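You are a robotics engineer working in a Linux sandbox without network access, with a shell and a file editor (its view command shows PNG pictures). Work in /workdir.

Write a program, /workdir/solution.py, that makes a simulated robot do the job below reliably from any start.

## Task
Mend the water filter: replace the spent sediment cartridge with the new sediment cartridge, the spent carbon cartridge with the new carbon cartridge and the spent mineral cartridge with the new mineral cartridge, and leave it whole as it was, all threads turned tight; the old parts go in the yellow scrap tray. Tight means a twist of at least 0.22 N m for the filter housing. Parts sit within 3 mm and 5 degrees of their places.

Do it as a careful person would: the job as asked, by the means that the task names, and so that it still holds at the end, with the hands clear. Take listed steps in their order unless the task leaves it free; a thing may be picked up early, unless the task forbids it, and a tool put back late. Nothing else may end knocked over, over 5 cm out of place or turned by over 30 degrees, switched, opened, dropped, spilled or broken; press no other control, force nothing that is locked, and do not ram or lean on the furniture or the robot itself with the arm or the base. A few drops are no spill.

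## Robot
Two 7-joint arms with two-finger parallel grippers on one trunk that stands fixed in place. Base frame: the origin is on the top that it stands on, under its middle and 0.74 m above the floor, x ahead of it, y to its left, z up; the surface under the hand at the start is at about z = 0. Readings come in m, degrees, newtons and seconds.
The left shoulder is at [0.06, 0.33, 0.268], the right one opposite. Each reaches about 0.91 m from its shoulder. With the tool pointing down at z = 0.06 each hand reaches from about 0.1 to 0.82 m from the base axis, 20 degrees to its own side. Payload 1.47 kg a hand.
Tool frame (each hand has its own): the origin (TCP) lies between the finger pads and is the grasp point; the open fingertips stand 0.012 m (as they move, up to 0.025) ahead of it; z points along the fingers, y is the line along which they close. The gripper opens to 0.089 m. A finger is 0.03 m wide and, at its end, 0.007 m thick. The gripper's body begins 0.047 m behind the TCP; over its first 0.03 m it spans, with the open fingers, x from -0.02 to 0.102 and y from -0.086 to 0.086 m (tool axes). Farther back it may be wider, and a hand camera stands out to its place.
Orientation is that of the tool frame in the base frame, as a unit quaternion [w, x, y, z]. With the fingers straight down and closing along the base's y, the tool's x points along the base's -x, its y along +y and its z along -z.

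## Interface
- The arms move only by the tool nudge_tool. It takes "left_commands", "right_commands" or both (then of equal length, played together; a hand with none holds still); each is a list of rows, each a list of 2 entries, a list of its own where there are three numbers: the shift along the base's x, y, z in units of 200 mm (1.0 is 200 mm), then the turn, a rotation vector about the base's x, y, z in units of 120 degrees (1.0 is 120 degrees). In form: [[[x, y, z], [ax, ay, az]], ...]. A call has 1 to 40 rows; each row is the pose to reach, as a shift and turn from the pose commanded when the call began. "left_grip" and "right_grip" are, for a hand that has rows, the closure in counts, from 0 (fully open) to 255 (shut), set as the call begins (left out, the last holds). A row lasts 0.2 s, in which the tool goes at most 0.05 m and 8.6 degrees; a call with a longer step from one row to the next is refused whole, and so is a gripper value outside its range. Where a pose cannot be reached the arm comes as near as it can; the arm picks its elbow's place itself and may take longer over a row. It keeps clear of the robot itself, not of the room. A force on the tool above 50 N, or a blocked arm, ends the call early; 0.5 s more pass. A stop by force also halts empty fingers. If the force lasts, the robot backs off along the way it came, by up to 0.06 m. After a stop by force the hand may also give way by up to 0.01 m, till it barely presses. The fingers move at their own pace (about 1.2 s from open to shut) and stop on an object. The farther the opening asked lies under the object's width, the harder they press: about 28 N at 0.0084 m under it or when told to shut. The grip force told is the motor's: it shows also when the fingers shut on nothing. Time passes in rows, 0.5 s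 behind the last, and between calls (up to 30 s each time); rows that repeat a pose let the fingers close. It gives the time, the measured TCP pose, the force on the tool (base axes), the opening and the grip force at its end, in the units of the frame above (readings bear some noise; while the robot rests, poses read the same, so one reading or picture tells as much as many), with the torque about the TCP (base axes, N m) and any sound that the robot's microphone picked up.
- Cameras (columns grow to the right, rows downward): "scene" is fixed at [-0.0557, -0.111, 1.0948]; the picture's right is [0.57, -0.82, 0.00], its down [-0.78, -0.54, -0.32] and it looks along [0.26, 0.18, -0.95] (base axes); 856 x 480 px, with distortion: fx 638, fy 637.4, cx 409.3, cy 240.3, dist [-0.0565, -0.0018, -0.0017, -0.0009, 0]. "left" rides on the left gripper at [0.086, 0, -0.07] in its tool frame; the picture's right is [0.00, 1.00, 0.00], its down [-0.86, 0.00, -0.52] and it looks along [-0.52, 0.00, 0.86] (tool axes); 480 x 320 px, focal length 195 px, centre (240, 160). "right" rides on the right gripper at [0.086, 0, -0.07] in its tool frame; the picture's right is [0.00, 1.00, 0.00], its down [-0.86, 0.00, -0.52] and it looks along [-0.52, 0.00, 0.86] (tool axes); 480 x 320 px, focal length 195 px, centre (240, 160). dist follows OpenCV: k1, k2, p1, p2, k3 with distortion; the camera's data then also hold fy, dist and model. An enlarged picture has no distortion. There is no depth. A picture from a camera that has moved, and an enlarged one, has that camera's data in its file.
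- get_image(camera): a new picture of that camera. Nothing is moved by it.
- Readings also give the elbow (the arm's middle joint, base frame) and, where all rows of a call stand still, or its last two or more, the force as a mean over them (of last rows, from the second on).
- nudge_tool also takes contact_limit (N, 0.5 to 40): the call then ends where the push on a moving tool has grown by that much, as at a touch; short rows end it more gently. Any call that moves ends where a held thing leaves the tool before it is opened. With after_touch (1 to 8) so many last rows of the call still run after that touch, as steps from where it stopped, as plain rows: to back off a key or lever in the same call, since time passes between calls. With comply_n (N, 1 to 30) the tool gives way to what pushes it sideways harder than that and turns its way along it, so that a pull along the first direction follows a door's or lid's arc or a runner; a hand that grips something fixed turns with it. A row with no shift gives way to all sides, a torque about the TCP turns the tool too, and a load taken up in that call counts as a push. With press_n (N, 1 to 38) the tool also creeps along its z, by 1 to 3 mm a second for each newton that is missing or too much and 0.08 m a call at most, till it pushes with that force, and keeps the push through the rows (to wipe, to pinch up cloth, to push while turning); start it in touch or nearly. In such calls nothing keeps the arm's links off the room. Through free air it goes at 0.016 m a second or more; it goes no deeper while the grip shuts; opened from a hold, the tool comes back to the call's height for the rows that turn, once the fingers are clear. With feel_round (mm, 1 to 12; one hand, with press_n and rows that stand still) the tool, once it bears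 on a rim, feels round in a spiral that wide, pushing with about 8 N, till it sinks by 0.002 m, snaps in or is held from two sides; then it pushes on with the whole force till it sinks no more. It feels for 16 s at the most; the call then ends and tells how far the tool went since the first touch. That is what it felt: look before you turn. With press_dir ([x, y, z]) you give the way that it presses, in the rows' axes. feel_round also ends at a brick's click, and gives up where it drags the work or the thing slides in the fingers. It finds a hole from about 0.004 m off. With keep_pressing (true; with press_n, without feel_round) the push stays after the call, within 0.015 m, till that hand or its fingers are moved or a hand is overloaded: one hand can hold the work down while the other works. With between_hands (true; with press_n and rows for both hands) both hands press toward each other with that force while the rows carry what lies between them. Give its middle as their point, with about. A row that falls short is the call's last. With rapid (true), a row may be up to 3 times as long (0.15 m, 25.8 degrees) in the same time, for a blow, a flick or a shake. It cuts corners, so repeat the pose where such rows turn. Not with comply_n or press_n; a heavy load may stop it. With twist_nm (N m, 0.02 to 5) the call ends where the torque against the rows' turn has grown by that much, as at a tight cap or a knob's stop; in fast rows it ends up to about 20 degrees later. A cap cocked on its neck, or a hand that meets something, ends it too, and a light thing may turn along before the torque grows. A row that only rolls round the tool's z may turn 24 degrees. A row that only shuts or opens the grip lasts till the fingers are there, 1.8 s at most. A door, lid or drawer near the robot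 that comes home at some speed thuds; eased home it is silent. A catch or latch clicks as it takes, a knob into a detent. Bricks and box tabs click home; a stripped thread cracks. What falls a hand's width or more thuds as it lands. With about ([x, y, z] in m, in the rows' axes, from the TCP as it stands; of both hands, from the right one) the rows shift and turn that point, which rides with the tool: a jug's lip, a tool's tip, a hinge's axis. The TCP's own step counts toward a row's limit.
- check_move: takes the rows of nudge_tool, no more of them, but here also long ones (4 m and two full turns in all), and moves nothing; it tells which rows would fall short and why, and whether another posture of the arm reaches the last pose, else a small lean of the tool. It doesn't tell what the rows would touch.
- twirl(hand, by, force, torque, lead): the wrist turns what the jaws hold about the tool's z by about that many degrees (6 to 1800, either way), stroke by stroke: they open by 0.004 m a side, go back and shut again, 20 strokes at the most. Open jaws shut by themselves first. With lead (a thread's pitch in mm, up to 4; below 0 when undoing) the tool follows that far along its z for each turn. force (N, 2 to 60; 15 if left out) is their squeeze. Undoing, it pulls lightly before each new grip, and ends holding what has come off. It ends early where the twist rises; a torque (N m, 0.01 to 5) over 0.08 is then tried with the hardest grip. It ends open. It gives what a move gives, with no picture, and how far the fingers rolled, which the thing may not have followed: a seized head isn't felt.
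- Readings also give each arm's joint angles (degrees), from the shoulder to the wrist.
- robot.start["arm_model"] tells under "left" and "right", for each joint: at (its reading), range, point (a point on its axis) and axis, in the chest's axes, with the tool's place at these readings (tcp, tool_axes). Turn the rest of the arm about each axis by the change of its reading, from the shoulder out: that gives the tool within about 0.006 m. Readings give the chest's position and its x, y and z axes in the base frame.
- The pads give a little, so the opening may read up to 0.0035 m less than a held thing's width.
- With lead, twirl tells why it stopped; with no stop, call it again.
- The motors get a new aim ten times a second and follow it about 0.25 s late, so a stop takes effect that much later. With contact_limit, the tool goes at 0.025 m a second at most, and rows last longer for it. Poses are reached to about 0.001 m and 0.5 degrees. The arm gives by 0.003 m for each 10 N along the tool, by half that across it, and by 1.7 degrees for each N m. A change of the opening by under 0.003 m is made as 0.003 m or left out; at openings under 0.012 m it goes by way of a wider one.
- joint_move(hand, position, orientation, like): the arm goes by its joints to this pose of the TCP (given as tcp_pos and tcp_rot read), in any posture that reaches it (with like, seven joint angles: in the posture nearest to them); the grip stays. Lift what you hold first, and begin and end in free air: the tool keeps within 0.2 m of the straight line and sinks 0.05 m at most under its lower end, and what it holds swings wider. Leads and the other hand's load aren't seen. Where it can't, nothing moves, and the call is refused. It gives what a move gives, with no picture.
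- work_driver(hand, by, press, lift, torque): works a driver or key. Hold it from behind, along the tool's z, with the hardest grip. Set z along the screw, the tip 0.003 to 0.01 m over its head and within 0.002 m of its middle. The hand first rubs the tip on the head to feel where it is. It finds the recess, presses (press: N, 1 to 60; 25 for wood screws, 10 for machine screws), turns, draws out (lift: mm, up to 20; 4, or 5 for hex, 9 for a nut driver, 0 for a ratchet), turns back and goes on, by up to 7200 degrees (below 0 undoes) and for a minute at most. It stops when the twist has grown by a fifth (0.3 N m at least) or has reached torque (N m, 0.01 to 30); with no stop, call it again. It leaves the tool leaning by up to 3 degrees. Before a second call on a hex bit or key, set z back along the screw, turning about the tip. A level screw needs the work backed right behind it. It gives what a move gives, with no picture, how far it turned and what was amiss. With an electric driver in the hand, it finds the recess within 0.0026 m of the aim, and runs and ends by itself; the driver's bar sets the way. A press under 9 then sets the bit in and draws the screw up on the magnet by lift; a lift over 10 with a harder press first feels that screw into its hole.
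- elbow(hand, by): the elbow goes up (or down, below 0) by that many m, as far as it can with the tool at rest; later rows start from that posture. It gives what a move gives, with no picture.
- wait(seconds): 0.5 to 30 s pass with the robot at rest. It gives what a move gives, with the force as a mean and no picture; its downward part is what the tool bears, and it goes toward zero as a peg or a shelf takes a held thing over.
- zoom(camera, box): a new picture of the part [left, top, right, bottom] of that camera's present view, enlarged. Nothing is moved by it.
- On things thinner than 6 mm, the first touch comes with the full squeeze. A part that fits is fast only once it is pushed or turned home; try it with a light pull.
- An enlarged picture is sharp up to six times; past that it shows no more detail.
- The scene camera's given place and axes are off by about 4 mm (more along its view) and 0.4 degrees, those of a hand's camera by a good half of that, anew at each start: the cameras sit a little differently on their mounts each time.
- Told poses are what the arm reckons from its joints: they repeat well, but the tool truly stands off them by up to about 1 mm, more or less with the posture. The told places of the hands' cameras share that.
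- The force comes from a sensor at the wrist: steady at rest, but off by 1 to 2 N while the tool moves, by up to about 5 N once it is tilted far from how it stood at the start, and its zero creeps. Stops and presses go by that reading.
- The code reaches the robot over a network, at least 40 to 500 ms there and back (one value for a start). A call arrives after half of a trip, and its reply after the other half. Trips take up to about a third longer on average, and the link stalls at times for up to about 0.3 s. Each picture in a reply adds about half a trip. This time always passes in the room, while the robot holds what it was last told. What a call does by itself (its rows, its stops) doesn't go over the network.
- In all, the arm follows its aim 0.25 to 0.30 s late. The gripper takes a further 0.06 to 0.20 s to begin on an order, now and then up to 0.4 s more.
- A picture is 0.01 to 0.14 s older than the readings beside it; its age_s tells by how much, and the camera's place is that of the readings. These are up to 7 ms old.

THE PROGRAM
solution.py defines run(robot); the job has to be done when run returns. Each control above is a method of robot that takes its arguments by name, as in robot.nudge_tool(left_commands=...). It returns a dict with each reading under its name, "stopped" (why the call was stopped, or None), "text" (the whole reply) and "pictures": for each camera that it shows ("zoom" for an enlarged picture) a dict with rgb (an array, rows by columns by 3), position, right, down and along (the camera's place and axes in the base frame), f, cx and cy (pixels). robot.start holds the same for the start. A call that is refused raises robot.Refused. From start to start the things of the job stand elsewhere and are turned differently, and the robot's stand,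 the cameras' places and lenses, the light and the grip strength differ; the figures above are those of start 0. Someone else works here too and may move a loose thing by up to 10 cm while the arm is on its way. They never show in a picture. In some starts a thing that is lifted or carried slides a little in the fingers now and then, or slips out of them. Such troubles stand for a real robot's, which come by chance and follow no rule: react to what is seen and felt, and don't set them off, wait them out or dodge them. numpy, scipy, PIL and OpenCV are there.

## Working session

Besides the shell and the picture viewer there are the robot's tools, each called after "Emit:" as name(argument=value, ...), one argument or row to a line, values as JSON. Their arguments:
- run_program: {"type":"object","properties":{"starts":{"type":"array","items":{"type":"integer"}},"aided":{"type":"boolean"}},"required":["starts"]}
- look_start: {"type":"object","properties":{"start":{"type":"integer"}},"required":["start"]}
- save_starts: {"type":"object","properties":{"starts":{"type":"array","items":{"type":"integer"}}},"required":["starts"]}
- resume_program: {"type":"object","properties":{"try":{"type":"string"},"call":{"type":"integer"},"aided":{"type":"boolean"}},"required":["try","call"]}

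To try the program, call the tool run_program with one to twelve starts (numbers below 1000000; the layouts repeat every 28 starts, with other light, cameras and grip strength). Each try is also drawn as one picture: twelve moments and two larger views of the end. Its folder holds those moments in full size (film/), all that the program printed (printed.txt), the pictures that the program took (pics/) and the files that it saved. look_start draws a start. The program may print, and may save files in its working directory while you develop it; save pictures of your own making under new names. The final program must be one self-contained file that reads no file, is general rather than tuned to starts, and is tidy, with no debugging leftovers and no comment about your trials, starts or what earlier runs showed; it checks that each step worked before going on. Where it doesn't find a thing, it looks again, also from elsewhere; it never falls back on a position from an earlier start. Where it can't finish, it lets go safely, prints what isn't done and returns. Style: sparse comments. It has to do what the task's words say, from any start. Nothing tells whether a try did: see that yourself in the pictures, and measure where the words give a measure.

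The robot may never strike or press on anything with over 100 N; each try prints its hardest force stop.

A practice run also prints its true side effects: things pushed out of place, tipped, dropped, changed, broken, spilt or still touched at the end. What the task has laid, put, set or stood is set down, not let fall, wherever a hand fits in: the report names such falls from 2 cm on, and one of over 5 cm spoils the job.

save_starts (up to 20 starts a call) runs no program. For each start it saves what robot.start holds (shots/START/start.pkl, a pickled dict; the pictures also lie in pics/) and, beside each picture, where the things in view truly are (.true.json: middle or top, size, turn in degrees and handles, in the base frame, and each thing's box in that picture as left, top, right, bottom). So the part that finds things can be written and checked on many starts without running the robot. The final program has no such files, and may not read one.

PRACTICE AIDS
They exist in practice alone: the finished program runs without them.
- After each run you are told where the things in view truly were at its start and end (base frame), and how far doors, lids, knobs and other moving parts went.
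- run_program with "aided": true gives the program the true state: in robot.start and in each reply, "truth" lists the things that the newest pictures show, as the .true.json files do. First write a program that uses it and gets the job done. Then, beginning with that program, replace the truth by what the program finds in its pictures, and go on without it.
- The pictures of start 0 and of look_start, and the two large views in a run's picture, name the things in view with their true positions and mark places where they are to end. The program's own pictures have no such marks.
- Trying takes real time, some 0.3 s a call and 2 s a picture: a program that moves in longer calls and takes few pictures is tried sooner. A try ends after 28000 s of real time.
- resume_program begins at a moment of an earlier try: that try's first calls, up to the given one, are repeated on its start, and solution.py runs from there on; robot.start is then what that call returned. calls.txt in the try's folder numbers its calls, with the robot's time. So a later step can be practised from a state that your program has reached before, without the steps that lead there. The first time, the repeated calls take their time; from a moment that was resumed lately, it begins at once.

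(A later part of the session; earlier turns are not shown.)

```bash
cd /workdir && ls runs | tail -15; ls runs/030*150* ; sed -n 470,496p runs/030*150*/log.txt | cut -c1-260; cat t54.py
```

```text
028_start205
029_start180
029_start197
029_start199
029_start203
030_start150
030_start152
030_start153
030_start154
030_start155
030_start156
030_start158
030_start159
030_start198
030_start200
calls.txt
film
film.png
log.txt
pics
printed.txt
shots.pkl
solution.py
  shot 90 screw/reach_round/spot
FIT_TOP ([0.3163 0.0894],0.1580,(0.0290,0.1220,0.0100,(0.0285))) -> (0.6737,[0.3166 0.0901]) 0.0s
FIT_TOP ([0.3166 0.0901],0.1580,(0.0290,0.1220,0.0100,(0.0245)),0.0010) -> (0.2463,[0.3163 0.0903]) 0.0s
SPOT (left,<sediment housing [0.3166 0.0901] 0.036 None>) -> None 0.0s
  587.7 l n=4 p=[0.3167, 0.0901, 0.1976] F=[0.3, 0.0, 0.2] Tz=0.03 g=0.0803 el=0.364 q=[ 40 -21   3 143   1  58 123]   
  590.4 l n=4 p=[0.3163, 0.0904, 0.1482] F=[0.1, 0.0, 0.3] Tz=0.02 g=0.0803 el=0.349 q=[ 39 -17   4 148   2  48 123] {'contact_limit': 5.0}  
FEEL_DOWN (([0.3166 0.0901 0.148 ],261.8173,0.0000),5.0000) -> 0.0000 0.0s
  593.3 l n=7 p=[0.3161, 0.0902, 0.1479] F=[0.0, -0.6, 0.1] Tz=0.05 g=0.0571 el=0.353 q=[ 44 -16  -1 148   0  48  80] {'twist_nm': 0.3, 'left_grip': 255}  
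  596.2 l n=11 p=[0.3146, 0.0897, 0.1463] F=[-2.7, -3.4, 0.2] Tz=0.08 g=0.0571 el=0.3899 q=[  76  -19  -32  148  -14   49 -114] {'twist_nm': 0.3, 'left_grip': 255}  
  600.1 l n=13 p=[0.3169, 0.0902, 0.1479] F=[0.4, 0.0, 0.0] Tz=0.01 g=0.0676 el=0.3489 q=[ 40 -16   3 148   1  48 124] {'left_grip': 60}  
  603.8 l n=13 p=[0.315, 0.0896, 0.1457] F=[-1.1, -3.2, 0.3] Tz=0.08 g=0.0568 el=0.3869 q=[  74  -19  -31  148  -13   49 -115] {'twist_nm': 0.3, 'left_grip': 255}  
  607.6 l n=13 p=[0.3164, 0.0896, 0.148] F=[0.0, -0.3, 0.0] Tz=0.02 g=0.0684 el=0.347 q=[ 38 -17   5 148   2  48 124] {'left_grip': 60}  
  610.7 l n=9 p=[0.3154, 0.0894, 0.1466] F=[-2.8, -3.0, 0.6] Tz=0.06 g=0.0571 el=0.372 q=[ 62 -17 -19 148  -8  49 -39] {'twist_nm': 0.3, 'left_grip': 255}  
  612.3 l n=5 p=[0.3153, 0.0894, 0.1465] F=[-2.9, -2.8, 0.1] Tz=0.07 g=0.0571 el=0.3741 q=[ 64 -17 -21 148  -8  49 -53] {'left_grip': 255}  
  615.0 l n=5 p=[0.3152, 0.0894, 0.1464] F=[1.0, -1.7, 0.3] Tz=0.16 g=0.0571 el=0.377 q=[ 66 -18 -22 148  -9  49 -67] {'left_grip': 255}  
  616.5 l n=4 p=[0.3151, 0.0894, 0.1463] F=[0.0, 2.2, -2.6] Tz=0.34 g=0.0571 el=0.3811 q=[ 69 -18 -26 148 -10  49 -76] {'left_grip': 255}  
  617.5 l n=2 p=[0.3151, 0.0894, 0.1463] F=[0.6, -0.7, -3.6] Tz=0.42 g=0.0571 el=0.381 q=[ 70 -18 -26 148 -11  49 -79] {'left_grip': 255}  
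  619.6 l n=1 p=[0.3163, 0.0891, 0.1475] F=[0.5, -0.5, 0.1] Tz=0.02 g=0.08 el=0.381 q=[ 70 -18 -26 148 -11  49 -80] {'left_grip': 26}  
  621.3 l n=5 p=[0.3154, 0.0893, 0.2299] F=[0.5, -0.2, 0.1] Tz=0.02 g=0.08 el=0.4131 q=[ 69 -25 -23 139 -11  65 -79]   
  shot 91 screw/spot
FIT_TOP ([0.3166 0.0901],0.1520,(0.0290,0.1220,0.0100,(0.0285))) -> (0.7306,[0.316  0.0903]) 0.0s
SPOT (left,<sediment housing [0.316  0.0903] 0.030 None>) -> None 0.0s
SCREW (<sediment housing [0.316  0.0903] 0.030 None>,[0.3154 0.0904]) -> None 0.1s
  622.7 l n=1 p=[0.3154, 0.0893, 0.2299] F=[0.3, -0.2, 0.2] Tz=0.02 g=0.0887 el=0.4118 q=[ 69 -25 -23 139 -11  65 -79] {'left_grip': 0}  
  625.9 l n=0 p=[0.2382, 0.5331, 0.5795] F=[0.4, -0.2, 0.1] Tz=0.02 g=0.0887 el=0.303 q=[-46 -18  -2  72   0 126   1]   
  626.8 r n=1 p=[0.2921, -0.4678, 0.5804] F=[0.6, -0.1, -0.7] Tz=-0.01 g=0.0887 el=-0.3119 q=[-29 -18  -1  72   0 126   0] {'right_grip': 0}  
  627.7 r n=0 p=[0.2921, -0.4678, 0.5804] F=[0.4, -0.1, -0.9] Tz=-0.01 g=0.0887 el=-0.3119 q=[-29 -18  -1  72   0 126   0]   
import re,glob,sys,numpy as np
o=[]
for r in sorted(glob.glob(sys.argv[1])):
    L=open(r+'/log.txt').read().split('\n')
    for i,l in enumerate(L):
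        if l.startswith('SCREW') and 'raised' not in l:
            T=[(float(re.search(r'Tz=(\S+)',x)[1]),x) for x in L[max(0,i-12):i] if 'Tz=' in x]
            k=max(j for j,(t,x) in enumerate(T) if "grip': 255" in x) if any("grip': 255" in x for t,x in T) else None
            if k is not None: o.append(T[k][0]-T[-1][0])
print(len(o),np.percentile(o,[0,5,25,50,75,100]).round(2))
```

Emit:
run_program(
  starts=[206,207,208,209,210,211,212,213,214,215,216,217],
)

```text
start 206: the program ran to its end; ended at 597 s after 364 calls; force stops 0; side effects: none; picture: runs/031_start206/film.png
truly, at the start (base frame, m): new sediment cartridge middle [0.38, 0.195, 0.05], turned -42.0 degrees; new carbon cartridge middle [0.15, 0.209, 0.05], turned 64.0 degrees; new mineral cartridge middle [0.159, -0.097, 0.05], turned -97.0 degrees; filter housing middle [0.32, 0.08, 0.091], turned -90.0 degrees; filter housing middle [0.32, -0.02, 0.091], turned -90.0 degrees; filter housing middle [0.32, -0.12, 0.091], turned -90.0 degrees; spent sediment cartridge middle [0.32, 0.08, 0.08], turned -90.0 degrees; spent carbon cartridge middle [0.32, -0.02, 0.08], turned -90.0 degrees; spent mineral cartridge middle [0.32, -0.12, 0.08], turned -90.0 degrees; yellow scrap tray top [0.296, -0.346, 0.004], turned -93.0 degrees; water filter leaflet middle [0.622, -0.126, 0.133], turned -94.0 degrees; yellow scrap tray middle [0.296, -0.346, 0.018], turned -93.0 degrees; water filter base middle [0.32, -0.04, 0.088], turned -90.0 degrees
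truly, at the end (base frame, m): new sediment cartridge middle [0.321, 0.08, 0.08], turned -63.0 degrees; new carbon cartridge middle [0.32, -0.019, 0.08], turned 63.0 degrees; new mineral cartridge middle [0.32, -0.121, 0.08], turned -91.0 degrees; filter housing middle [0.32, 0.08, 0.091], turned 179.0 degrees; filter housing middle [0.32, -0.02, 0.091], turned 178.0 degrees; filter housing middle [0.32, -0.12, 0.091], turned 160.0 degrees; spent sediment cartridge middle [0.296, -0.376, 0.054], turned -157.0 degrees; spent carbon cartridge middle [0.361, -0.38, 0.054], turned -150.0 degrees; spent mineral cartridge middle [0.365, -0.323, 0.054], turned -67.0 degrees; yellow scrap tray top [0.296, -0.346, 0.004], turned -93.0 degrees
The filter is mended.

start 207: the program ran to its end; ended at 601 s after 358 calls; force stops 0; side effects: none; picture: runs/031_start207/film.png
truly, at the start (base frame, m): new sediment cartridge middle [0.143, -0.089, 0.05], turned 10.0 degrees; new carbon cartridge middle [0.211, -0.244, 0.05], turned 169.0 degrees; new mineral cartridge middle [0.331, 0.024, 0.05], turned 171.0 degrees; filter housing middle [0.32, -0.12, 0.091], turned -90.0 degrees; filter housing middle [0.32, -0.22, 0.091], turned -90.0 degrees; filter housing middle [0.32, -0.32, 0.091], turned -90.0 degrees; spent sediment cartridge middle [0.32, -0.12, 0.08], turned -90.0 degrees; spent carbon cartridge middle [0.32, -0.22, 0.08], turned -90.0 degrees; spent mineral cartridge middle [0.32, -0.32, 0.08], turned -90.0 degrees; yellow scrap tray top [0.26, -0.534, 0.004], turned -86.0 degrees; yellow scrap tray middle [0.26, -0.534, 0.018], turned -86.0 degrees; water filter base middle [0.32, -0.24, 0.088], turned -90.0 degrees; mill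 top board middle [0.31, 0.19, 0.017], turned -90.0 degrees; water filter leaflet middle [0.608, -0.264, 0.133], turned -76.0 degrees; spindle bridge middle [0.425, 0.22, 0.01], turned -90.0 degrees
truly, at the end (base frame, m): new sediment cartridge middle [0.321, -0.119, 0.08], turned -22.0 degrees; new carbon cartridge middle [0.32, -0.221, 0.08], turned 178.0 degrees; new mineral cartridge middle [0.321, -0.319, 0.08], turned 165.0 degrees; filter housing middle [0.32, -0.12, 0.091], turned 178.0 degrees; filter housing middle [0.32, -0.22, 0.091], turned -166.0 degrees; filter housing middle [0.32, -0.32, 0.091], turned -136.0 degrees; spent sediment cartridge middle [0.194, -0.575, 0.054], turned 169.0 degrees; spent carbon cartridge middle [0.327, -0.57, 0.054], turned -170.0 degrees; spent mineral cartridge middle [0.257, -0.503, 0.054], turned -179.0 degrees; yellow scrap tray top [0.26, -0.535, 0.004], turned -86.0 degrees
The filter is mended.

start 208: the program ran to its end; ended at 872 s after 469 calls; force stops 0; side effects: none; picture: runs/031_start208/film.png
truly, at the start (base frame, m): new sediment cartridge middle [0.122, 0.135, 0.05], turned 32.0 degrees; new carbon cartridge middle [0.279, 0.268, 0.05], turned -158.0 degrees; new mineral cartridge middle [0.497, 0.202, 0.05], turned 135.0 degrees; filter housing middle [0.32, 0.08, 0.091], turned -90.0 degrees; filter housing middle [0.32, -0.02, 0.091], turned -90.0 degrees; filter housing middle [0.32, -0.12, 0.091], turned -90.0 degrees; spent sediment cartridge middle [0.32, 0.08, 0.08], turned -90.0 degrees; spent carbon cartridge middle [0.32, -0.02, 0.08], turned -90.0 degrees; spent mineral cartridge middle [0.32, -0.12, 0.08], turned -90.0 degrees; yellow scrap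 tray top [0.259, -0.369, 0.004], turned -91.0 degrees; water filter leaflet middle [0.555, -0.067, 0.133], turned -83.0 degrees; spindle bridge middle [0.425, 0.42, 0.01], turned -90.0 degrees; mill top board middle [0.31, 0.39, 0.017], turned -90.0 degrees; water filter base middle [0.32, -0.04, 0.088], turned -90.0 degrees; yellow scrap tray middle [0.259, -0.369, 0.018], turned -91.0 degrees; mill back wall middle [0.29, 0.495, 0.031], turned 0.0 degrees
truly, at the end (base frame, m): new sediment cartridge middle [0.319, 0.08, 0.08], turned 64.0 degrees; new carbon cartridge middle [0.319, -0.02, 0.08], turned -152.0 degrees; new mineral cartridge middle [0.319, -0.121, 0.08], turned 105.0 degrees; filter housing middle [0.32, 0.08, 0.091], turned 180.0 degrees; filter housing middle [0.32, -0.02, 0.091], turned -175.0 degrees; filter housing middle [0.32, -0.12, 0.091], turned -179.0 degrees; spent sediment cartridge middle [0.322, -0.4, 0.054], turned -160.0 degrees; spent carbon cartridge middle [0.324, -0.342, 0.054], turned -57.0 degrees; spent mineral cartridge middle [0.255, -0.397, 0.054], turned -163.0 degrees; yellow scrap tray top [0.259, -0.369, 0.004], turned -91.0 degrees
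The filter is mended.

start 209: the program ran to its end; ended at 974 s after 472 calls; force stops 0; side effects: none; picture: runs/031_start209/film.png
truly, at the start (base frame, m): new sediment cartridge middle [0.26, 0.373, 0.05], turned -95.0 degrees; new carbon cartridge middle [0.159, 0.13, 0.05], turned 28.0 degrees; new mineral cartridge middle [0.443, 0.351, 0.05], turned 164.0 degrees; filter housing middle [0.27, 0.23, 0.091], turned -90.0 degrees; filter housing middle [0.27, 0.13, 0.091], turned -90.0 degrees; filter housing middle [0.27, 0.03, 0.091], turned -90.0 degrees; spent sediment cartridge middle [0.27, 0.23, 0.08], turned -90.0 degrees; spent carbon cartridge middle [0.27, 0.13, 0.08], turned -90.0 degrees; spent mineral cartridge middle [0.27, 0.03, 0.08], turned -90.0 degrees; yellow scrap tray top [0.255, -0.174, 0.004], turned -100.0 degrees; spindle bridge middle [0.375, 0.57, 0.01], turned -90.0 degrees; mill top board middle [0.26, 0.54, 0.017], turned -90.0 degrees; grounds drawer middle [0.383, 0.71, 0.028], turned -90.0 degrees; mill back wall middle [0.24, 0.645, 0.031], turned 0.0 degrees; water filter base middle [0.27, 0.11, 0.088], turned -90.0 degrees; water filter leaflet middle [0.548, 0.038, 0.133], turned -86.0 degrees
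truly, at the end (base frame, m): new sediment cartridge middle [0.27, 0.229, 0.08], turned -148.0 degrees; new carbon cartridge middle [0.269, 0.13, 0.08], turned 47.0 degrees; new mineral cartridge middle [0.269, 0.031, 0.08], turned -149.0 degrees; filter housing middle [0.27, 0.23, 0.091], turned 164.0 degrees; filter housing middle [0.27, 0.13, 0.091], turned 9.0 degrees; filter housing middle [0.27, 0.03, 0.091], turned -176.0 degrees; spent sediment cartridge middle [0.324, -0.159, 0.054], turned -87.0 degrees; spent carbon cartridge middle [0.258, -0.147, 0.054], turned -83.0 degrees; spent mineral cartridge middle [0.312, -0.215, 0.054], turned 124.0 degrees; yellow scrap tray top [0.255, -0.175, 0.004], turned -100.0 degrees
The filter is mended.

start 210: the program ran to its end; ended at 588 s after 356 calls; force stops 0; side effects: none; picture: runs/031_start210/film.png
truly, at the start (base frame, m): new sediment cartridge middle [0.446, 0.224, 0.05], turned 33.0 degrees; new carbon cartridge middle [0.202, 0.162, 0.05], turned 62.0 degrees; new mineral cartridge middle [0.401, 0.358, 0.05], turned 91.0 degrees; filter housing middle [0.32, 0.23, 0.091], turned -90.0 degrees; filter housing middle [0.32, 0.13, 0.091], turned -90.0 degrees; filter housing middle [0.32, 0.03, 0.091], turned -90.0 degrees; spent sediment cartridge middle [0.32, 0.23, 0.08], turned -90.0 degrees; spent carbon cartridge middle [0.32, 0.13, 0.08], turned -90.0 degrees; spent mineral cartridge middle [0.32, 0.03, 0.08], turned -90.0 degrees; yellow scrap tray top [0.272, -0.196, 0.004], turned -79.0 degrees; spindle bridge middle [0.425, 0.57, 0.01], turned -90.0 degrees; mill top board middle [0.31, 0.54, 0.017], turned -90.0 degrees; water filter leaflet middle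 [0.635, 0.079, 0.133], turned -84.0 degrees; mill back wall middle [0.29, 0.645, 0.031], turned 0.0 degrees; grounds drawer middle [0.433, 0.71, 0.028], turned -90.0 degrees; mill side wall middle [0.29, 0.695, 0.031], turned -90.0 degrees
truly, at the end (base frame, m): new sediment cartridge middle [0.32, 0.23, 0.08], turned 42.0 degrees; new carbon cartridge middle [0.32, 0.13, 0.08], turned 73.0 degrees; new mineral cartridge middle [0.319, 0.031, 0.08], turned 142.0 degrees; filter housing middle [0.32, 0.23, 0.091], turned 167.0 degrees; filter housing middle [0.32, 0.13, 0.091], turned -178.0 degrees; filter housing middle [0.32, 0.03, 0.091], turned 168.0 degrees; spent sediment cartridge middle [0.33, -0.158, 0.054], turned -115.0 degrees; spent carbon cartridge middle [0.341, -0.215, 0.054], turned -130.0 degrees; spent mineral cartridge middle [0.265, -0.169, 0.054], turned -153.0 degrees; yellow scrap tray top [0.272, -0.196, 0.004], turned -79.0 degrees
The filter is mended.

start 211: the program ran to its end; ended at 788 s after 358 calls; force stops 0; side effects: none; picture: runs/031_start211/film.png
truly, at the start (base frame, m): new sediment cartridge middle [0.414, 0.092, 0.05], turned -165.0 degrees; new carbon cartridge middle [0.203, 0.3, 0.05], turned -86.0 degrees; new mineral cartridge middle [0.201, 0.138, 0.05], turned -150.0 degrees; filter housing middle [0.32, 0.18, 0.091], turned -90.0 degrees; filter housing middle [0.32, 0.08, 0.091], turned -90.0 degrees; filter housing middle [0.32, -0.02, 0.091], turned -90.0 degrees; spent sediment cartridge middle [0.32, 0.18, 0.08], turned -90.0 degrees; spent carbon cartridge middle [0.32, 0.08, 0.08], turned -90.0 degrees; spent mineral cartridge middle [0.32, -0.02, 0.08], turned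 -90.0 degrees; yellow scrap tray top [0.299, -0.241, 0.004], turned -106.0 degrees; water filter base middle [0.32, 0.06, 0.088], turned -90.0 degrees; water filter leaflet middle [0.591, 0.112, 0.133], turned -80.0 degrees; yellow scrap tray middle [0.299, -0.241, 0.018], turned -106.0 degrees
truly, at the end (base frame, m): new sediment cartridge middle [0.32, 0.179, 0.08], turned -176.0 degrees; new carbon cartridge middle [0.32, 0.079, 0.08], turned -117.0 degrees; new mineral cartridge middle [0.319, -0.021, 0.08], turned -1.0 degrees; filter housing middle [0.32, 0.18, 0.091], turned 167.0 degrees; filter housing middle [0.32, 0.08, 0.091], turned -178.0 degrees; filter housing middle [0.32, -0.02, 0.091], turned -176.0 degrees; spent sediment cartridge middle [0.371, -0.233, 0.054], turned -105.0 degrees; spent carbon cartridge middle [0.355, -0.288, 0.054], turned -78.0 degrees; spent mineral cartridge middle [0.308, -0.214, 0.054], turned -178.0 degrees; yellow scrap tray top [0.299, -0.241, 0.004], turned -106.0 degrees
The filter is mended.

start 212: the program ran to its end; ended at 1055 s after 577 calls; force stops 0; side effects: none; picture: runs/031_start212/film.png
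truly, at the start (base frame, m): new sediment cartridge middle [0.317, 0.167, 0.05], turned 20.0 degrees; new carbon cartridge middle [0.115, -0.012, 0.05], turned -93.0 degrees; new mineral cartridge middle [0.549, 0.09, 0.05], turned -178.0 degrees; filter housing middle [0.32, -0.02, 0.091], turned -90.0 degrees; filter housing middle [0.32, -0.12, 0.091], turned -90.0 degrees; filter housing middle [0.32, -0.22, 0.091], turned -90.0 degrees; spent sediment cartridge middle [0.32, -0.02, 0.08], turned -90.0 degrees; spent carbon cartridge middle [0.32, -0.12, 0.08], turned -90.0 degrees; spent mineral cartridge middle [0.32, -0.22, 0.08], turned -90.0 degrees; yellow scrap tray top [0.25, -0.443, 0.004], turned -104.0 degrees; water filter leaflet middle [0.613, -0.198, 0.133], turned -87.0 degrees; water filter base middle [0.32, -0.14, 0.088], turned -90.0 degrees; yellow scrap tray middle [0.25, -0.443, 0.018], turned -104.0 degrees; mill top board middle [0.31, 0.29, 0.017], turned -90.0 degrees; spindle bridge middle [0.425, 0.32, 0.01], turned -90.0 degrees; mill back wall middle [0.29, 0.395, 0.031], turned 0.0 degrees
truly, at the end (base frame, m): new sediment cartridge middle [0.321, -0.021, 0.08], turned 23.0 degrees; new carbon cartridge middle [0.321, -0.12, 0.08], turned 166.0 degrees; new mineral cartridge middle [0.321, -0.22, 0.08], turned -168.0 degrees; filter housing middle [0.32, -0.02, 0.091], turned -177.0 degrees; filter housing middle [0.32, -0.12, 0.091], turned -177.0 degrees; filter housing middle [0.32, -0.22, 0.091], turned -172.0 degrees; spent sediment cartridge middle [0.305, -0.492, 0.054], turned -174.0 degrees; spent carbon cartridge middle [0.319, -0.435, 0.054], turned 134.0 degrees; spent mineral cartridge middle [0.255,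 -0.42, 0.054], turned -168.0 degrees; yellow scrap tray top [0.25, -0.443, 0.004], turned -104.0 degrees
The filter is mended.

start 213: the program ran to its end; ended at 650 s after 397 calls; force stops 0; side effects: none; picture: runs/031_start213/film.png
truly, at the start (base frame, m): new sediment cartridge middle [0.429, 0.021, 0.05], turned -91.0 degrees; new carbon cartridge middle [0.248, 0.184, 0.05], turned -10.0 degrees; new mineral cartridge middle [0.171, -0.04, 0.05], turned -134.0 degrees; filter housing middle [0.32, 0.08, 0.091], turned -90.0 degrees; filter housing middle [0.32, -0.02, 0.091], turned -90.0 degrees; filter housing middle [0.32, -0.12, 0.091], turned -90.0 degrees; spent sediment cartridge middle [0.32, 0.08, 0.08], turned -90.0 degrees; spent carbon cartridge middle [0.32, -0.02, 0.08], turned -90.0 degrees; spent mineral cartridge middle [0.32, -0.12, 0.08], turned -90.0 degrees; yellow scrap tray top [0.405, -0.336, 0.004], turned -97.0 degrees; yellow scrap tray middle [0.405, -0.336, 0.018], turned -97.0 degrees; water filter base middle [0.32, -0.04, 0.088], turned -90.0 degrees; water filter leaflet middle [0.587, 0.058, 0.133], turned -90.0 degrees
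truly, at the end (base frame, m): new sediment cartridge middle [0.319, 0.08, 0.08], turned 178.0 degrees; new carbon cartridge middle [0.32, -0.021, 0.08], turned -42.0 degrees; new mineral cartridge middle [0.32, -0.119, 0.08], turned -165.0 degrees; filter housing middle [0.32, 0.08, 0.091], turned -178.0 degrees; filter housing middle [0.32, -0.02, 0.091], turned -178.0 degrees; filter housing middle [0.32, -0.12, 0.091], turned -177.0 degrees; spent sediment cartridge middle [0.34, -0.358, 0.054], turned -152.0 degrees; spent carbon cartridge middle [0.405, -0.366, 0.054], turned -146.0 degrees; spent mineral cartridge middle [0.471, -0.374, 0.054], turned -150.0 degrees; yellow scrap tray top [0.405, -0.336, 0.004], turned -97.0 degrees
The filter is mended.

start 214: the program ran to its end; ended at 606 s after 361 calls; force stops 0; side effects: none; picture: runs/031_start214/film.png
truly, at the start (base frame, m): new sediment cartridge middle [0.157, -0.062, 0.05], turned -62.0 degrees; new carbon cartridge middle [0.105, 0.166, 0.05], turned 86.0 degrees; new mineral cartridge middle [0.375, 0.253, 0.05], turned -53.0 degrees; filter housing middle [0.32, 0.08, 0.091], turned -90.0 degrees; filter housing middle [0.32, -0.02, 0.091], turned -90.0 degrees; filter housing middle [0.32, -0.12, 0.091], turned -90.0 degrees; spent sediment cartridge middle [0.32, 0.08, 0.08], turned -90.0 degrees; spent carbon cartridge middle [0.32, -0.02, 0.08], turned -90.0 degrees; spent mineral cartridge middle [0.32, -0.12, 0.08], turned -90.0 degrees; yellow scrap tray top [0.305, -0.347, 0.004], turned -112.0 degrees; yellow scrap tray middle [0.305, -0.347, 0.018], turned -112.0 degrees; water filter leaflet middle [0.568, -0.021, 0.133], turned -86.0 degrees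; water filter base middle [0.32, -0.04, 0.088], turned -90.0 degrees; mill top board middle [0.31, 0.39, 0.017], turned -90.0 degrees; spindle bridge middle [0.425, 0.42, 0.01], turned -90.0 degrees
truly, at the end (base frame, m): new sediment cartridge middle [0.32, 0.081, 0.08], turned -75.0 degrees; new carbon cartridge middle [0.319, -0.02, 0.08], turned 107.0 degrees; new mineral cartridge middle [0.32, -0.121, 0.08], turned 22.0 degrees; filter housing middle [0.32, 0.08, 0.091], turned -176.0 degrees; filter housing middle [0.32, -0.02, 0.091], turned -176.0 degrees; filter housing middle [0.32, -0.12, 0.091], turned -179.0 degrees; spent sediment cartridge middle [0.297, -0.375, 0.054], turned -156.0 degrees; spent carbon cartridge middle [0.359, -0.4, 0.054], turned -155.0 degrees; spent mineral cartridge middle [0.379, -0.344, 0.054], turned -87.0 degrees
The filter is mended.

start 215: the program ran to its end; ended at 710 s after 359 calls; force stops 0; side effects: none; picture: runs/031_start215/film.png
truly, at the start (base frame, m): new sediment cartridge middle [0.171, 0.142, 0.05], turned -112.0 degrees; new carbon cartridge middle [0.356, 0.341, 0.05], turned 49.0 degrees; new mineral cartridge middle [0.461, 0.388, 0.05], turned -61.0 degrees; filter housing middle [0.32, 0.18, 0.091], turned -90.0 degrees; filter housing middle [0.32, 0.08, 0.091], turned -90.0 degrees; filter housing middle [0.32, -0.02, 0.091], turned -90.0 degrees; spent sediment cartridge middle [0.32, 0.18, 0.08], turned -90.0 degrees; spent carbon cartridge middle [0.32, 0.08, 0.08], turned -90.0 degrees; spent mineral cartridge middle [0.32, -0.02, 0.08], turned -90.0 degrees; yellow scrap tray top [0.304, -0.238, 0.004], turned -102.0 degrees; water filter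 leaflet middle [0.626, 0.027, 0.133], turned -96.0 degrees; water filter base middle [0.32, 0.06, 0.088], turned -90.0 degrees; yellow scrap tray middle [0.304, -0.238, 0.018], turned -102.0 degrees
truly, at the end (base frame, m): new sediment cartridge middle [0.32, 0.18, 0.08], turned -98.0 degrees; new carbon cartridge middle [0.32, 0.08, 0.08], turned 3.0 degrees; new mineral cartridge middle [0.32, -0.019, 0.08], turned -5.0 degrees; filter housing middle [0.32, 0.18, 0.091], turned 168.0 degrees; filter housing middle [0.32, 0.08, 0.091], turned -177.0 degrees; filter housing middle [0.32, -0.02, 0.091], turned 167.0 degrees; spent sediment cartridge middle [0.376, -0.223, 0.054], turned -105.0 degrees; spent carbon cartridge middle [0.363, -0.281, 0.054], turned -75.0 degrees; spent mineral cartridge middle [0.31, -0.208, 0.054], turned 169.0 degrees; yellow scrap tray top [0.305, -0.238, 0.004], turned -102.0 degrees
The filter is mended.

start 216: the program ran to its end; ended at 637 s after 359 calls; force stops 0; side effects: none; picture: runs/031_start216/film.png
truly, at the start (base frame, m): new sediment cartridge middle [0.275, 0.34, 0.05], turned 111.0 degrees; new carbon cartridge middle [0.176, 0.115, 0.05], turned 19.0 degrees; new mineral cartridge middle [0.399, 0.361, 0.05], turned 29.0 degrees; filter housing middle [0.32, 0.18, 0.091], turned -90.0 degrees; filter housing middle [0.32, 0.08, 0.091], turned -90.0 degrees; filter housing middle [0.32, -0.02, 0.091], turned -90.0 degrees; spent sediment cartridge middle [0.32, 0.18, 0.08], turned -90.0 degrees; spent carbon cartridge middle [0.32, 0.08, 0.08], turned -90.0 degrees; spent mineral cartridge middle [0.32, -0.02, 0.08], turned -90.0 degrees; yellow scrap tray top [0.281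, -0.272, 0.004], turned -69.0 degrees; water filter leaflet middle [0.648, 0.105, 0.133], turned -86.0 degrees; water filter base middle [0.32, 0.06, 0.088], turned -90.0 degrees; mill top board middle [0.31, 0.49, 0.017], turned -90.0 degrees; spindle bridge middle [0.425, 0.52, 0.01], turned -90.0 degrees; yellow scrap tray middle [0.281, -0.272, 0.018], turned -69.0 degrees; mill back wall middle [0.29, 0.595, 0.031], turned 0.0 degrees
truly, at the end (base frame, m): new sediment cartridge middle [0.32, 0.179, 0.08], turned 63.0 degrees; new carbon cartridge middle [0.32, 0.079, 0.08], turned 35.0 degrees; new mineral cartridge middle [0.32, -0.02, 0.08], turned 90.0 degrees; filter housing middle [0.32, 0.18, 0.091], turned 151.0 degrees; filter housing middle [0.32, 0.08, 0.091], turned -178.0 degrees; filter housing middle [0.32, -0.02, 0.091], turned -178.0 degrees; spent sediment cartridge middle [0.332, -0.221, 0.054], turned -107.0 degrees; spent carbon cartridge middle [0.354, -0.276, 0.054], turned 148.0 degrees; spent mineral cartridge middle [0.294, -0.298, 0.054], turned -118.0 degrees; yellow scrap tray top [0.281, -0.272, 0.004], turned -69.0 degrees
The filter is mended.

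start 217: the program ran to its end; ended at 589 s after 357 calls; force stops 0; side effects: none; picture: runs/031_start217/film.png
truly, at the start (base frame, m): new sediment cartridge middle [0.154, 0.115, 0.05], turned -74.0 degrees; new carbon cartridge middle [0.36, 0.366, 0.05], turned 59.0 degrees; new mineral cartridge middle [0.168, 0.258, 0.05], turned 7.0 degrees; filter housing middle [0.32, 0.18, 0.091], turned -90.0 degrees; filter housing middle [0.32, 0.08, 0.091], turned -90.0 degrees; filter housing middle [0.32, -0.02, 0.091], turned -90.0 degrees; spent sediment cartridge middle [0.32, 0.18, 0.08], turned -90.0 degrees; spent carbon cartridge middle [0.32, 0.08, 0.08], turned -90.0 degrees; spent mineral cartridge middle [0.32, -0.02, 0.08], turned -90.0 degrees; yellow scrap tray top [0.325, -0.228, 0.004], turned -89.0 degrees; water filter base middle [0.32, 0.06, 0.088], turned -90.0 degrees; water filter leaflet middle [0.63, 0.008, 0.133], turned -89.0 degrees; yellow scrap tray middle [0.325, -0.228, 0.018], turned -89.0 degrees; mill top board middle [0.31, 0.49, 0.017], turned -90.0 degrees; spindle bridge middle [0.425, 0.52, 0.01], turned -90.0 degrees
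truly, at the end (base frame, m): new sediment cartridge middle [0.319, 0.18, 0.08], turned -48.0 degrees; new carbon cartridge middle [0.32, 0.079, 0.08], turned 38.0 degrees; new mineral cartridge middle [0.32, -0.021, 0.08], turned 110.0 degrees; filter housing middle [0.32, 0.18, 0.091], turned 167.0 degrees; filter housing middle [0.32, 0.08, 0.091], turned 177.0 degrees; filter housing middle [0.32, -0.02, 0.091], turned -180.0 degrees; spent sediment cartridge middle [0.392, -0.198, 0.054], turned -102.0 degrees; spent carbon cartridge middle [0.329, -0.258, 0.054], turned -132.0 degrees; spent mineral cartridge middle [0.263, -0.26, 0.054], turned -168.0 degrees; yellow scrap tray top [0.325, -0.228, 0.004], turned -89.0 degrees
The filter is mended.
```

```bash
cd /workdir; ls runs/031_start207; sed -n 1,12p runs/031_start207/calls.txt | cut -c1-300; tail -40 runs/031_start207/calls.txt | cut -c1-300; for r in runs/031_*; do echo $r $(grep -c "left the tool" $r/calls.txt); done
```

```text
calls.txt
film
film.png
pics
printed.txt
solution.py
1 1.4 s nudge_tool
2 3.0 s nudge_tool
3 6.7 s joint_move
4 9.3 s joint_move
5 9.4 s get_image
6 12.9 s nudge_tool
7 12.9 s get_image
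8 16.4 s joint_move
9 16.4 s get_image
10 18.7 s nudge_tool
11 18.8 s get_image
12 21.1 s joint_move
319 528.4 s check_move
320 528.5 s check_move
321 529.7 s nudge_tool
322 531.4 s joint_move
323 532.6 s nudge_tool
324 532.7 s zoom
325 534.2 s nudge_tool
326 536.8 s nudge_tool
327 538.8 s nudge_tool
328 538.9 s zoom
329 541.8 s nudge_tool
330 543.6 s joint_move
331 543.6 s get_image
332 544.9 s nudge_tool
333 551.3 s nudge_tool
334 552.7 s nudge_tool
335 554.3 s nudge_tool
336 554.4 s zoom
337 556.9 s joint_move
338 558.1 s nudge_tool
339 558.2 s zoom
340 559.7 s nudge_tool
341 562.3 s nudge_tool
342 565.7 s nudge_tool
343 568.6 s nudge_tool
344 572.6 s nudge_tool
345 576.2 s nudge_tool
346 581.0 s nudge_tool
347 584.2 s nudge_tool
348 585.8 s nudge_tool
349 587.4 s nudge_tool
350 589.8 s nudge_tool
351 591.1 s nudge_tool
352 593.5 s nudge_tool
353 595.1 s nudge_tool
354 595.2 s zoom
355 596.1 s nudge_tool
356 597.0 s joint_move
357 598.2 s nudge_tool
358 600.6 s joint_move
runs/031_start206 0
runs/031_start207 0
runs/031_start208 0
runs/031_start209 0
runs/031_start210 0
runs/031_start211 0
runs/031_start212 0
runs/031_start213 0
runs/031_start214 0
runs/031_start215 0
runs/031_start216 0
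runs/031_start217 0
```

View /workdir/runs/031_start212/film.png

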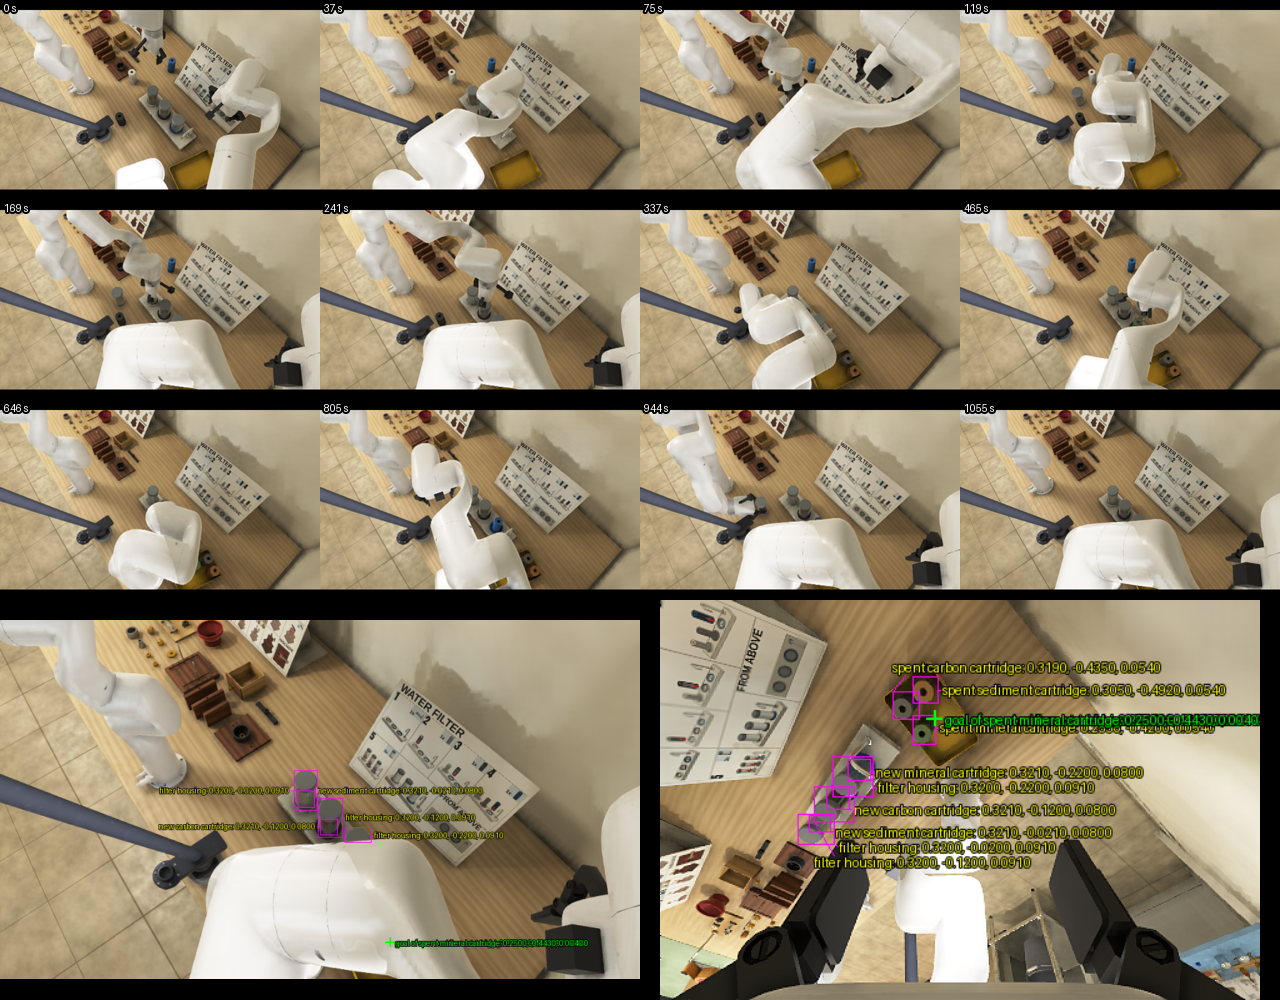

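```bash
cd /workdir && for s in 206 208 209 212 213; do echo == $s; ls runs/031_start$s/pics | grep png | tr '\n' ' ' | sed 's/\.png//g' | cut -c1-1500; echo; done; python3 - <<'EOF'
for s in (206,208,209,212,213):
    L=[l.split() for l in open(f'runs/031_start{s}/calls.txt')]
    m={'nudge_tool':'n','joint_move':'J','get_image':'I','zoom':'Z','check_move':'c'}
    t=''.join(m.get(l[3],'?') for l in L if len(l)>3)
    print(s); 
    for i in range(0,len(t),100): print(f'{i+1:4d}',t[i:i+100])
EOF
```

```text
== 206
000_left 000_right 000_scene 006_left 008_left 011_left 013_left 017_right 019_right 022_right 024_right 027_zoom 029_zoom 033_zoom 035_zoom 043_zoom 058_zoom 062_left 069_zoom 080_zoom 085_zoom 088_right 095_zoom 105_zoom 110_zoom 113_left 120_zoom 128_zoom 133_zoom 136_left 144_zoom 147_zoom 165_zoom 172_zoom 185_zoom 188_left 195_zoom 204_zoom 209_zoom 212_right 219_zoom 228_zoom 233_zoom 236_left 243_zoom 251_zoom 255_zoom 258_left 265_zoom 268_zoom 286_zoom 293_zoom 305_zoom 308_left 315_zoom 324_zoom 328_zoom 331_right 338_zoom 346_zoom 350_zoom 354_right 360_zoom 369_zoom 374_zoom 377_left 383_zoom 387_zoom 404_zoom 

== 208
000_left 000_right 000_scene 006_left 009_left 011_left 014_left 018_right 020_right 023_right 025_right 028_zoom 030_zoom 034_zoom 037_zoom 045_zoom 060_zoom 064_left 072_zoom 083_zoom 088_zoom 093_right 100_zoom 110_zoom 115_zoom 118_left 122_left 135_left 137_left 139_left 143_left 145_left 147_left 151_zoom 155_zoom 164_zoom 168_zoom 172_left 179_zoom 187_zoom 191_zoom 195_left 200_zoom 204_zoom 221_zoom 228_zoom 240_zoom 244_left 250_zoom 260_zoom 264_zoom 268_right 274_zoom 284_zoom 288_zoom 291_left 298_zoom 306_zoom 310_zoom 314_left 319_zoom 322_zoom 325_zoom 342_zoom 349_zoom 361_zoom 364_left 370_zoom 380_zoom 384_zoom 387_right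 390_right 402_left 404_left 406_left 410_right 412_right 414_right 418_zoom 420_zoom 428_zoom 432_zoom 436_left 442_zoom 450_zoom 454_zoom 460_left 462_left 464_left 468_left 470_left 472_left 474_zoom 476_zoom 483_zoom 487_zoom 490_left 496_zoom 501_zoom 517_zoom 

== 209
000_left 000_right 000_scene 007_left 009_left 012_left 014_left 018_right 021_right 023_right 026_right 029_zoom 031_zoom 035_zoom 038_zoom 046_zoom 061_zoom 065_left 073_zoom 082_zoom 088_zoom 095_left 097_left 099_left 103_left 106_left 108_left 110_zoom 113_zoom 120_zoom 125_zoom 128_left 136_zoom 146_zoom 150_zoom 154_left 161_zoom 169_zoom 174_zoom 177_left 184_zoom 187_zoom 204_zoom 212_zoom 224_zoom 228_left 234_zoom 243_zoom 247_zoom 250_left 257_zoom 265_zoom 269_zoom 273_left 279_zoom 288_zoom 292_zoom 298_left 300_left 302_left 306_left 308_left 310_left 315_right 316_zoom 320_left 321_zoom 323_zoom 325_zoom 340_left 351_left 353_left 355_left 358_left 360_left 363_left 365_zoom 367_zoom 374_zoom 378_zoom 381_left 387_zoom 390_zoom 406_zoom 413_zoom 425_zoom 428_left 434_zoom 443_zoom 447_zoom 450_left 456_zoom 466_zoom 470_zoom 474_left 480_zoom 488_zoom 493_zoom 496_left 502_zoom 505_zoom 521_zoom 

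== 212
000_left 000_right 000_scene 006_left 008_left 011_left 013_left 017_right 020_right 022_right 025_right 027_zoom 030_zoom 034_zoom 037_zoom 045_zoom 060_zoom 064_left 071_zoom 082_zoom 087_zoom 090_right 098_zoom 108_zoom 113_zoom 116_left 124_zoom 132_zoom 137_zoom 140_left 146_zoom 150_zoom 166_zoom 174_zoom 187_zoom 190_left 197_zoom 206_zoom 211_zoom 214_right 221_zoom 229_zoom 234_zoom 237_right 243_zoom 253_zoom 257_zoom 260_left 267_zoom 271_zoom 288_zoom 295_zoom 307_zoom 311_right 317_zoom 325_zoom 330_zoom 333_right 339_zoom 349_zoom 353_zoom 357_right 362_zoom 371_zoom 375_zoom 382_right 384_right 386_right 390_right 392_right 394_right 398_right 399_zoom 402_right 403_zoom 405_zoom 407_zoom 426_right 428_right 430_right 433_right 435_right 437_right 441_right 442_zoom 445_right 446_zoom 448_zoom 450_zoom 472_right 474_right 476_right 479_right 481_right 483_right 487_right 488_zoom 491_right 492_zoom 494_zoom 496_zoom 512_right 515_right 517_right 520_right 522_right 524_right 528_right 529_zoom 532_right 533_zoom 535_zoom 537_zoom 560_left 572_right 574_right 576_right 580_left 582_left 584_left 586_zoom 589_zoom 596_zoom 600_zoom 604_right 610_zoom 613_zoom 629_zoom 

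== 213
000_left 000_right 000_scene 006_left 009_left 011_left 014_left 018_right 020_right 023_right 025_right 028_zoom 030_zoom 034_zoom 036_zoom 044_zoom 060_zoom 064_left 071_zoom 082_zoom 087_zoom 091_right 098_zoom 108_zoom 113_zoom 117_right 123_zoom 133_zoom 137_zoom 141_left 148_zoom 151_zoom 169_zoom 176_zoom 189_zoom 193_left 199_zoom 209_zoom 213_zoom 217_right 223_zoom 233_zoom 237_zoom 241_left 247_zoom 255_zoom 260_zoom 263_left 268_zoom 272_zoom 288_zoom 295_zoom 308_zoom 311_left 317_zoom 327_zoom 331_zoom 334_right 341_zoom 349_zoom 353_zoom 359_right 361_right 364_right 367_right 369_right 371_right 374_zoom 376_zoom 384_zoom 389_zoom 392_right 398_zoom 407_zoom 412_zoom 415_left 421_zoom 425_zoom 441_zoom 

206
   1 nnJJInIJInIJJInIJInIJZnZJJZnZccccJnZnnnnnnnnnnZnJInnnnnZnJccccJnZnnnZnJInnnnnZnJccccJnZnnnZnJInnnnZc
 101 cccnJnZnnnZnJInnnnnZJnZnnnnnnnnnnnnnnZccccJnZnnnnnnnnnnZnJInnnnnZnJccccJnZnnnZnJInnnnnZnJccccJnZnnnZ
 201 nJInnnnnZccccnJnZnnnZnJInnnnnZJnZnnnnnnnnnnnnnnnZccccJnZnnnnnnnnnnZnJInnnnnZnJccccJnZnnnZnJInnnnnZcc
 301 ccnJnZnnnZnJInnnnnZnJccccJnZnnnZnJInnnnnZJJnZnnnnnnnnnnnnnnZnJnJ
208
   1 nnJJInIJInIJJInIJInIJZnZJJZnZccccJnZnnnnnnnnnnZnJInnnnnZnJccccJnZnnnZnJJInnnnnZnJccccJnZnnnZnJInJInn
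 101 nnnnnJJnInInIJnInInIJJZJJJZJccccJnZnnnZnJInnnnnZccccnJnZnnnZnJInnnnZJnZnnnnnnnnnnnnnnZccccJnZnnnnnnn
 201 nnnZnJInnnnnZnJccccJnZnnnZnJInnnnnZnJccccJnZnnnZnJInnnnnZccccnJnZnnnZnJInnnnZnnZJnZnnnnnnnnnnnnnnZcc
 301 ccJnZnnnnnnnnnnZnJInnnnnZnJccccJnZnnnZnJInJInnnnnnnJJnInInIJJnInInIJJZJZccccJJnZnnnZnJJInnnnZccccnJn
 401 ZnnnZnnnJnInInIJnInInIJZJZccccJnZnnnZnJInnnnZJJJnZnnnnnnnnnnnnnnZnJnJ
209
   1 nnJJInIJInIJJInIJInIJZnZJJZnZccccJnZnnnnnnnnnnZnJInnnnnZccccnJnZnnnZnnnJnInInIJnInInIJZJZccccJnZnnnZ
 101 nJInnnnnZccccnJJnZnnnZnJInnnnnZccccnJnZnnnZnJInnnnnZJnZnnnnnnnnnnnnnnZccccJnZnnnnnnnnnnZnJInnnnnZccc
 201 cnJnZnnnZnJInnnnnZccccnJnZnnnZnJInnnnnZccccnJnZnnnZnnnJnInInIJnInInIJJnIZJJnIZJZJZccccJnnnnJInnnnnnn
 301 JnInInIJnInInIJZJZccccJnZnnnZnJInnnnZJnZnnnnnnnnnnnnnnZccccJnZnnnnnnnnnnZnJInnnnnZccccnJnZnnnZnJInnn
 401 nnZccccnJJnZnnnZnJJInnnnnZccccnJnZnnnZnJInnnnnZJnZnnnnnnnnnnnnnnZnJnJ
212
   1 nnJJInIJInIJJInIJInIJZnZJJZnZccccJnZnnnnnnnnnnZnJInnnnnZnJccccJnZnnnZnJInnnnnZnJccccJnZnnnZnJInnnnnZ
 101 ccccnJnZnnnZnJInnnnZJnZnnnnnnnnnnnnnZccccJnZnnnnnnnnnnZnJInnnnnZnJccccJnZnnnZnJInnnnnZccccnJnZnnnZnJ
 201 InnnnnZnJccccJnZnnnZnJInnnnnZJJnZnnnnnnnnnnnnnnZccccJnZnnnnnnnnnnZnJInnnnnZccccnJnZnnnZnJInnnnnZcccc
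 301 nJJnZnnnZnJJInnnnZccccnJnZnnnZnJnnJnInInIJnInInIJnIZJnIZJZJZJcccccccJnnnnnnJnInInIJnInInIJnIZJnIZJZJ
 401 ZJccccccccccJnnnnnnJnInInIJnInInIJnIZJnIZJZJZJccccJnnnnnnJJnInInIJnInInIJnIZJnIZJZJZJccccJnnnnnnJInn
 501 nnnnnJJnInInIJJnInInIJZJJZccccJnZnnnZnJInnnnnZJnZnnnnnnnnnnnnnnZnJnJ
213
   1 nnJJInIJInIJJInIJInIJZnZJJZnZccccJnZnnnnnnnnnnZnJInnnnnZnJccccJnZnnnZnJInnnnnZccccnJJnZnnnZnJInnnnZn
 101 JccccJnZnnnZnJInnnnnZJnZnnnnnnnnnnnnnnZccccJnZnnnnnnnnnnZnJInnnnnZnJccccJnZnnnZnJInnnnnZnJccccJnZnnn
 201 ZnJInnnnnZccccnJnZnnnZnJInnnnZJnZnnnnnnnnnnnnnnZccccJnZnnnnnnnnnnZnJInnnnnZnJccccJnZnnnZnJInnnnnZccc
 301 cnJnZnnnZnnnJnInInIJnInInIJJZJZJccccJnZnnnZnJInnnnnZnJccccJnZnnnZnJInnnnnZJJnZnnnnnnnnnnnnnnZnJnJ
```

```bash
cd /workdir && cat > t62.py <<'EOF'
import sys,glob
from PIL import Image,ImageDraw
items=[]
for a in sys.argv[1:]:
    r,ids=a.split(':')
    for i in ids.split(','):
        f=glob.glob(f'runs/{r}/pics/{int(i):03d}_*.png')[0]
        im=Image.open(f).convert('RGB').resize((400,267)); ImageDraw.Draw(im).text((3,3),f'{r[-3:]} {f.split("/")[-1]}',fill=(255,0,0)); items.append(im)
W=4; H=(len(items)+W-1)//W
o=Image.new('RGB',(400*W,267*H))
for k,im in enumerate(items): o.paste(im,(400*(k%W),267*(k//W)))
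o.save('pics/a.png')
EOF
python3 t62.py 031_start208:122,145,164,390,412,428,470,483 031_start209:106,120,306,321,340,360,374 031_start213:369,384 031_start212:403,446,533
```

```text
(no output)
```

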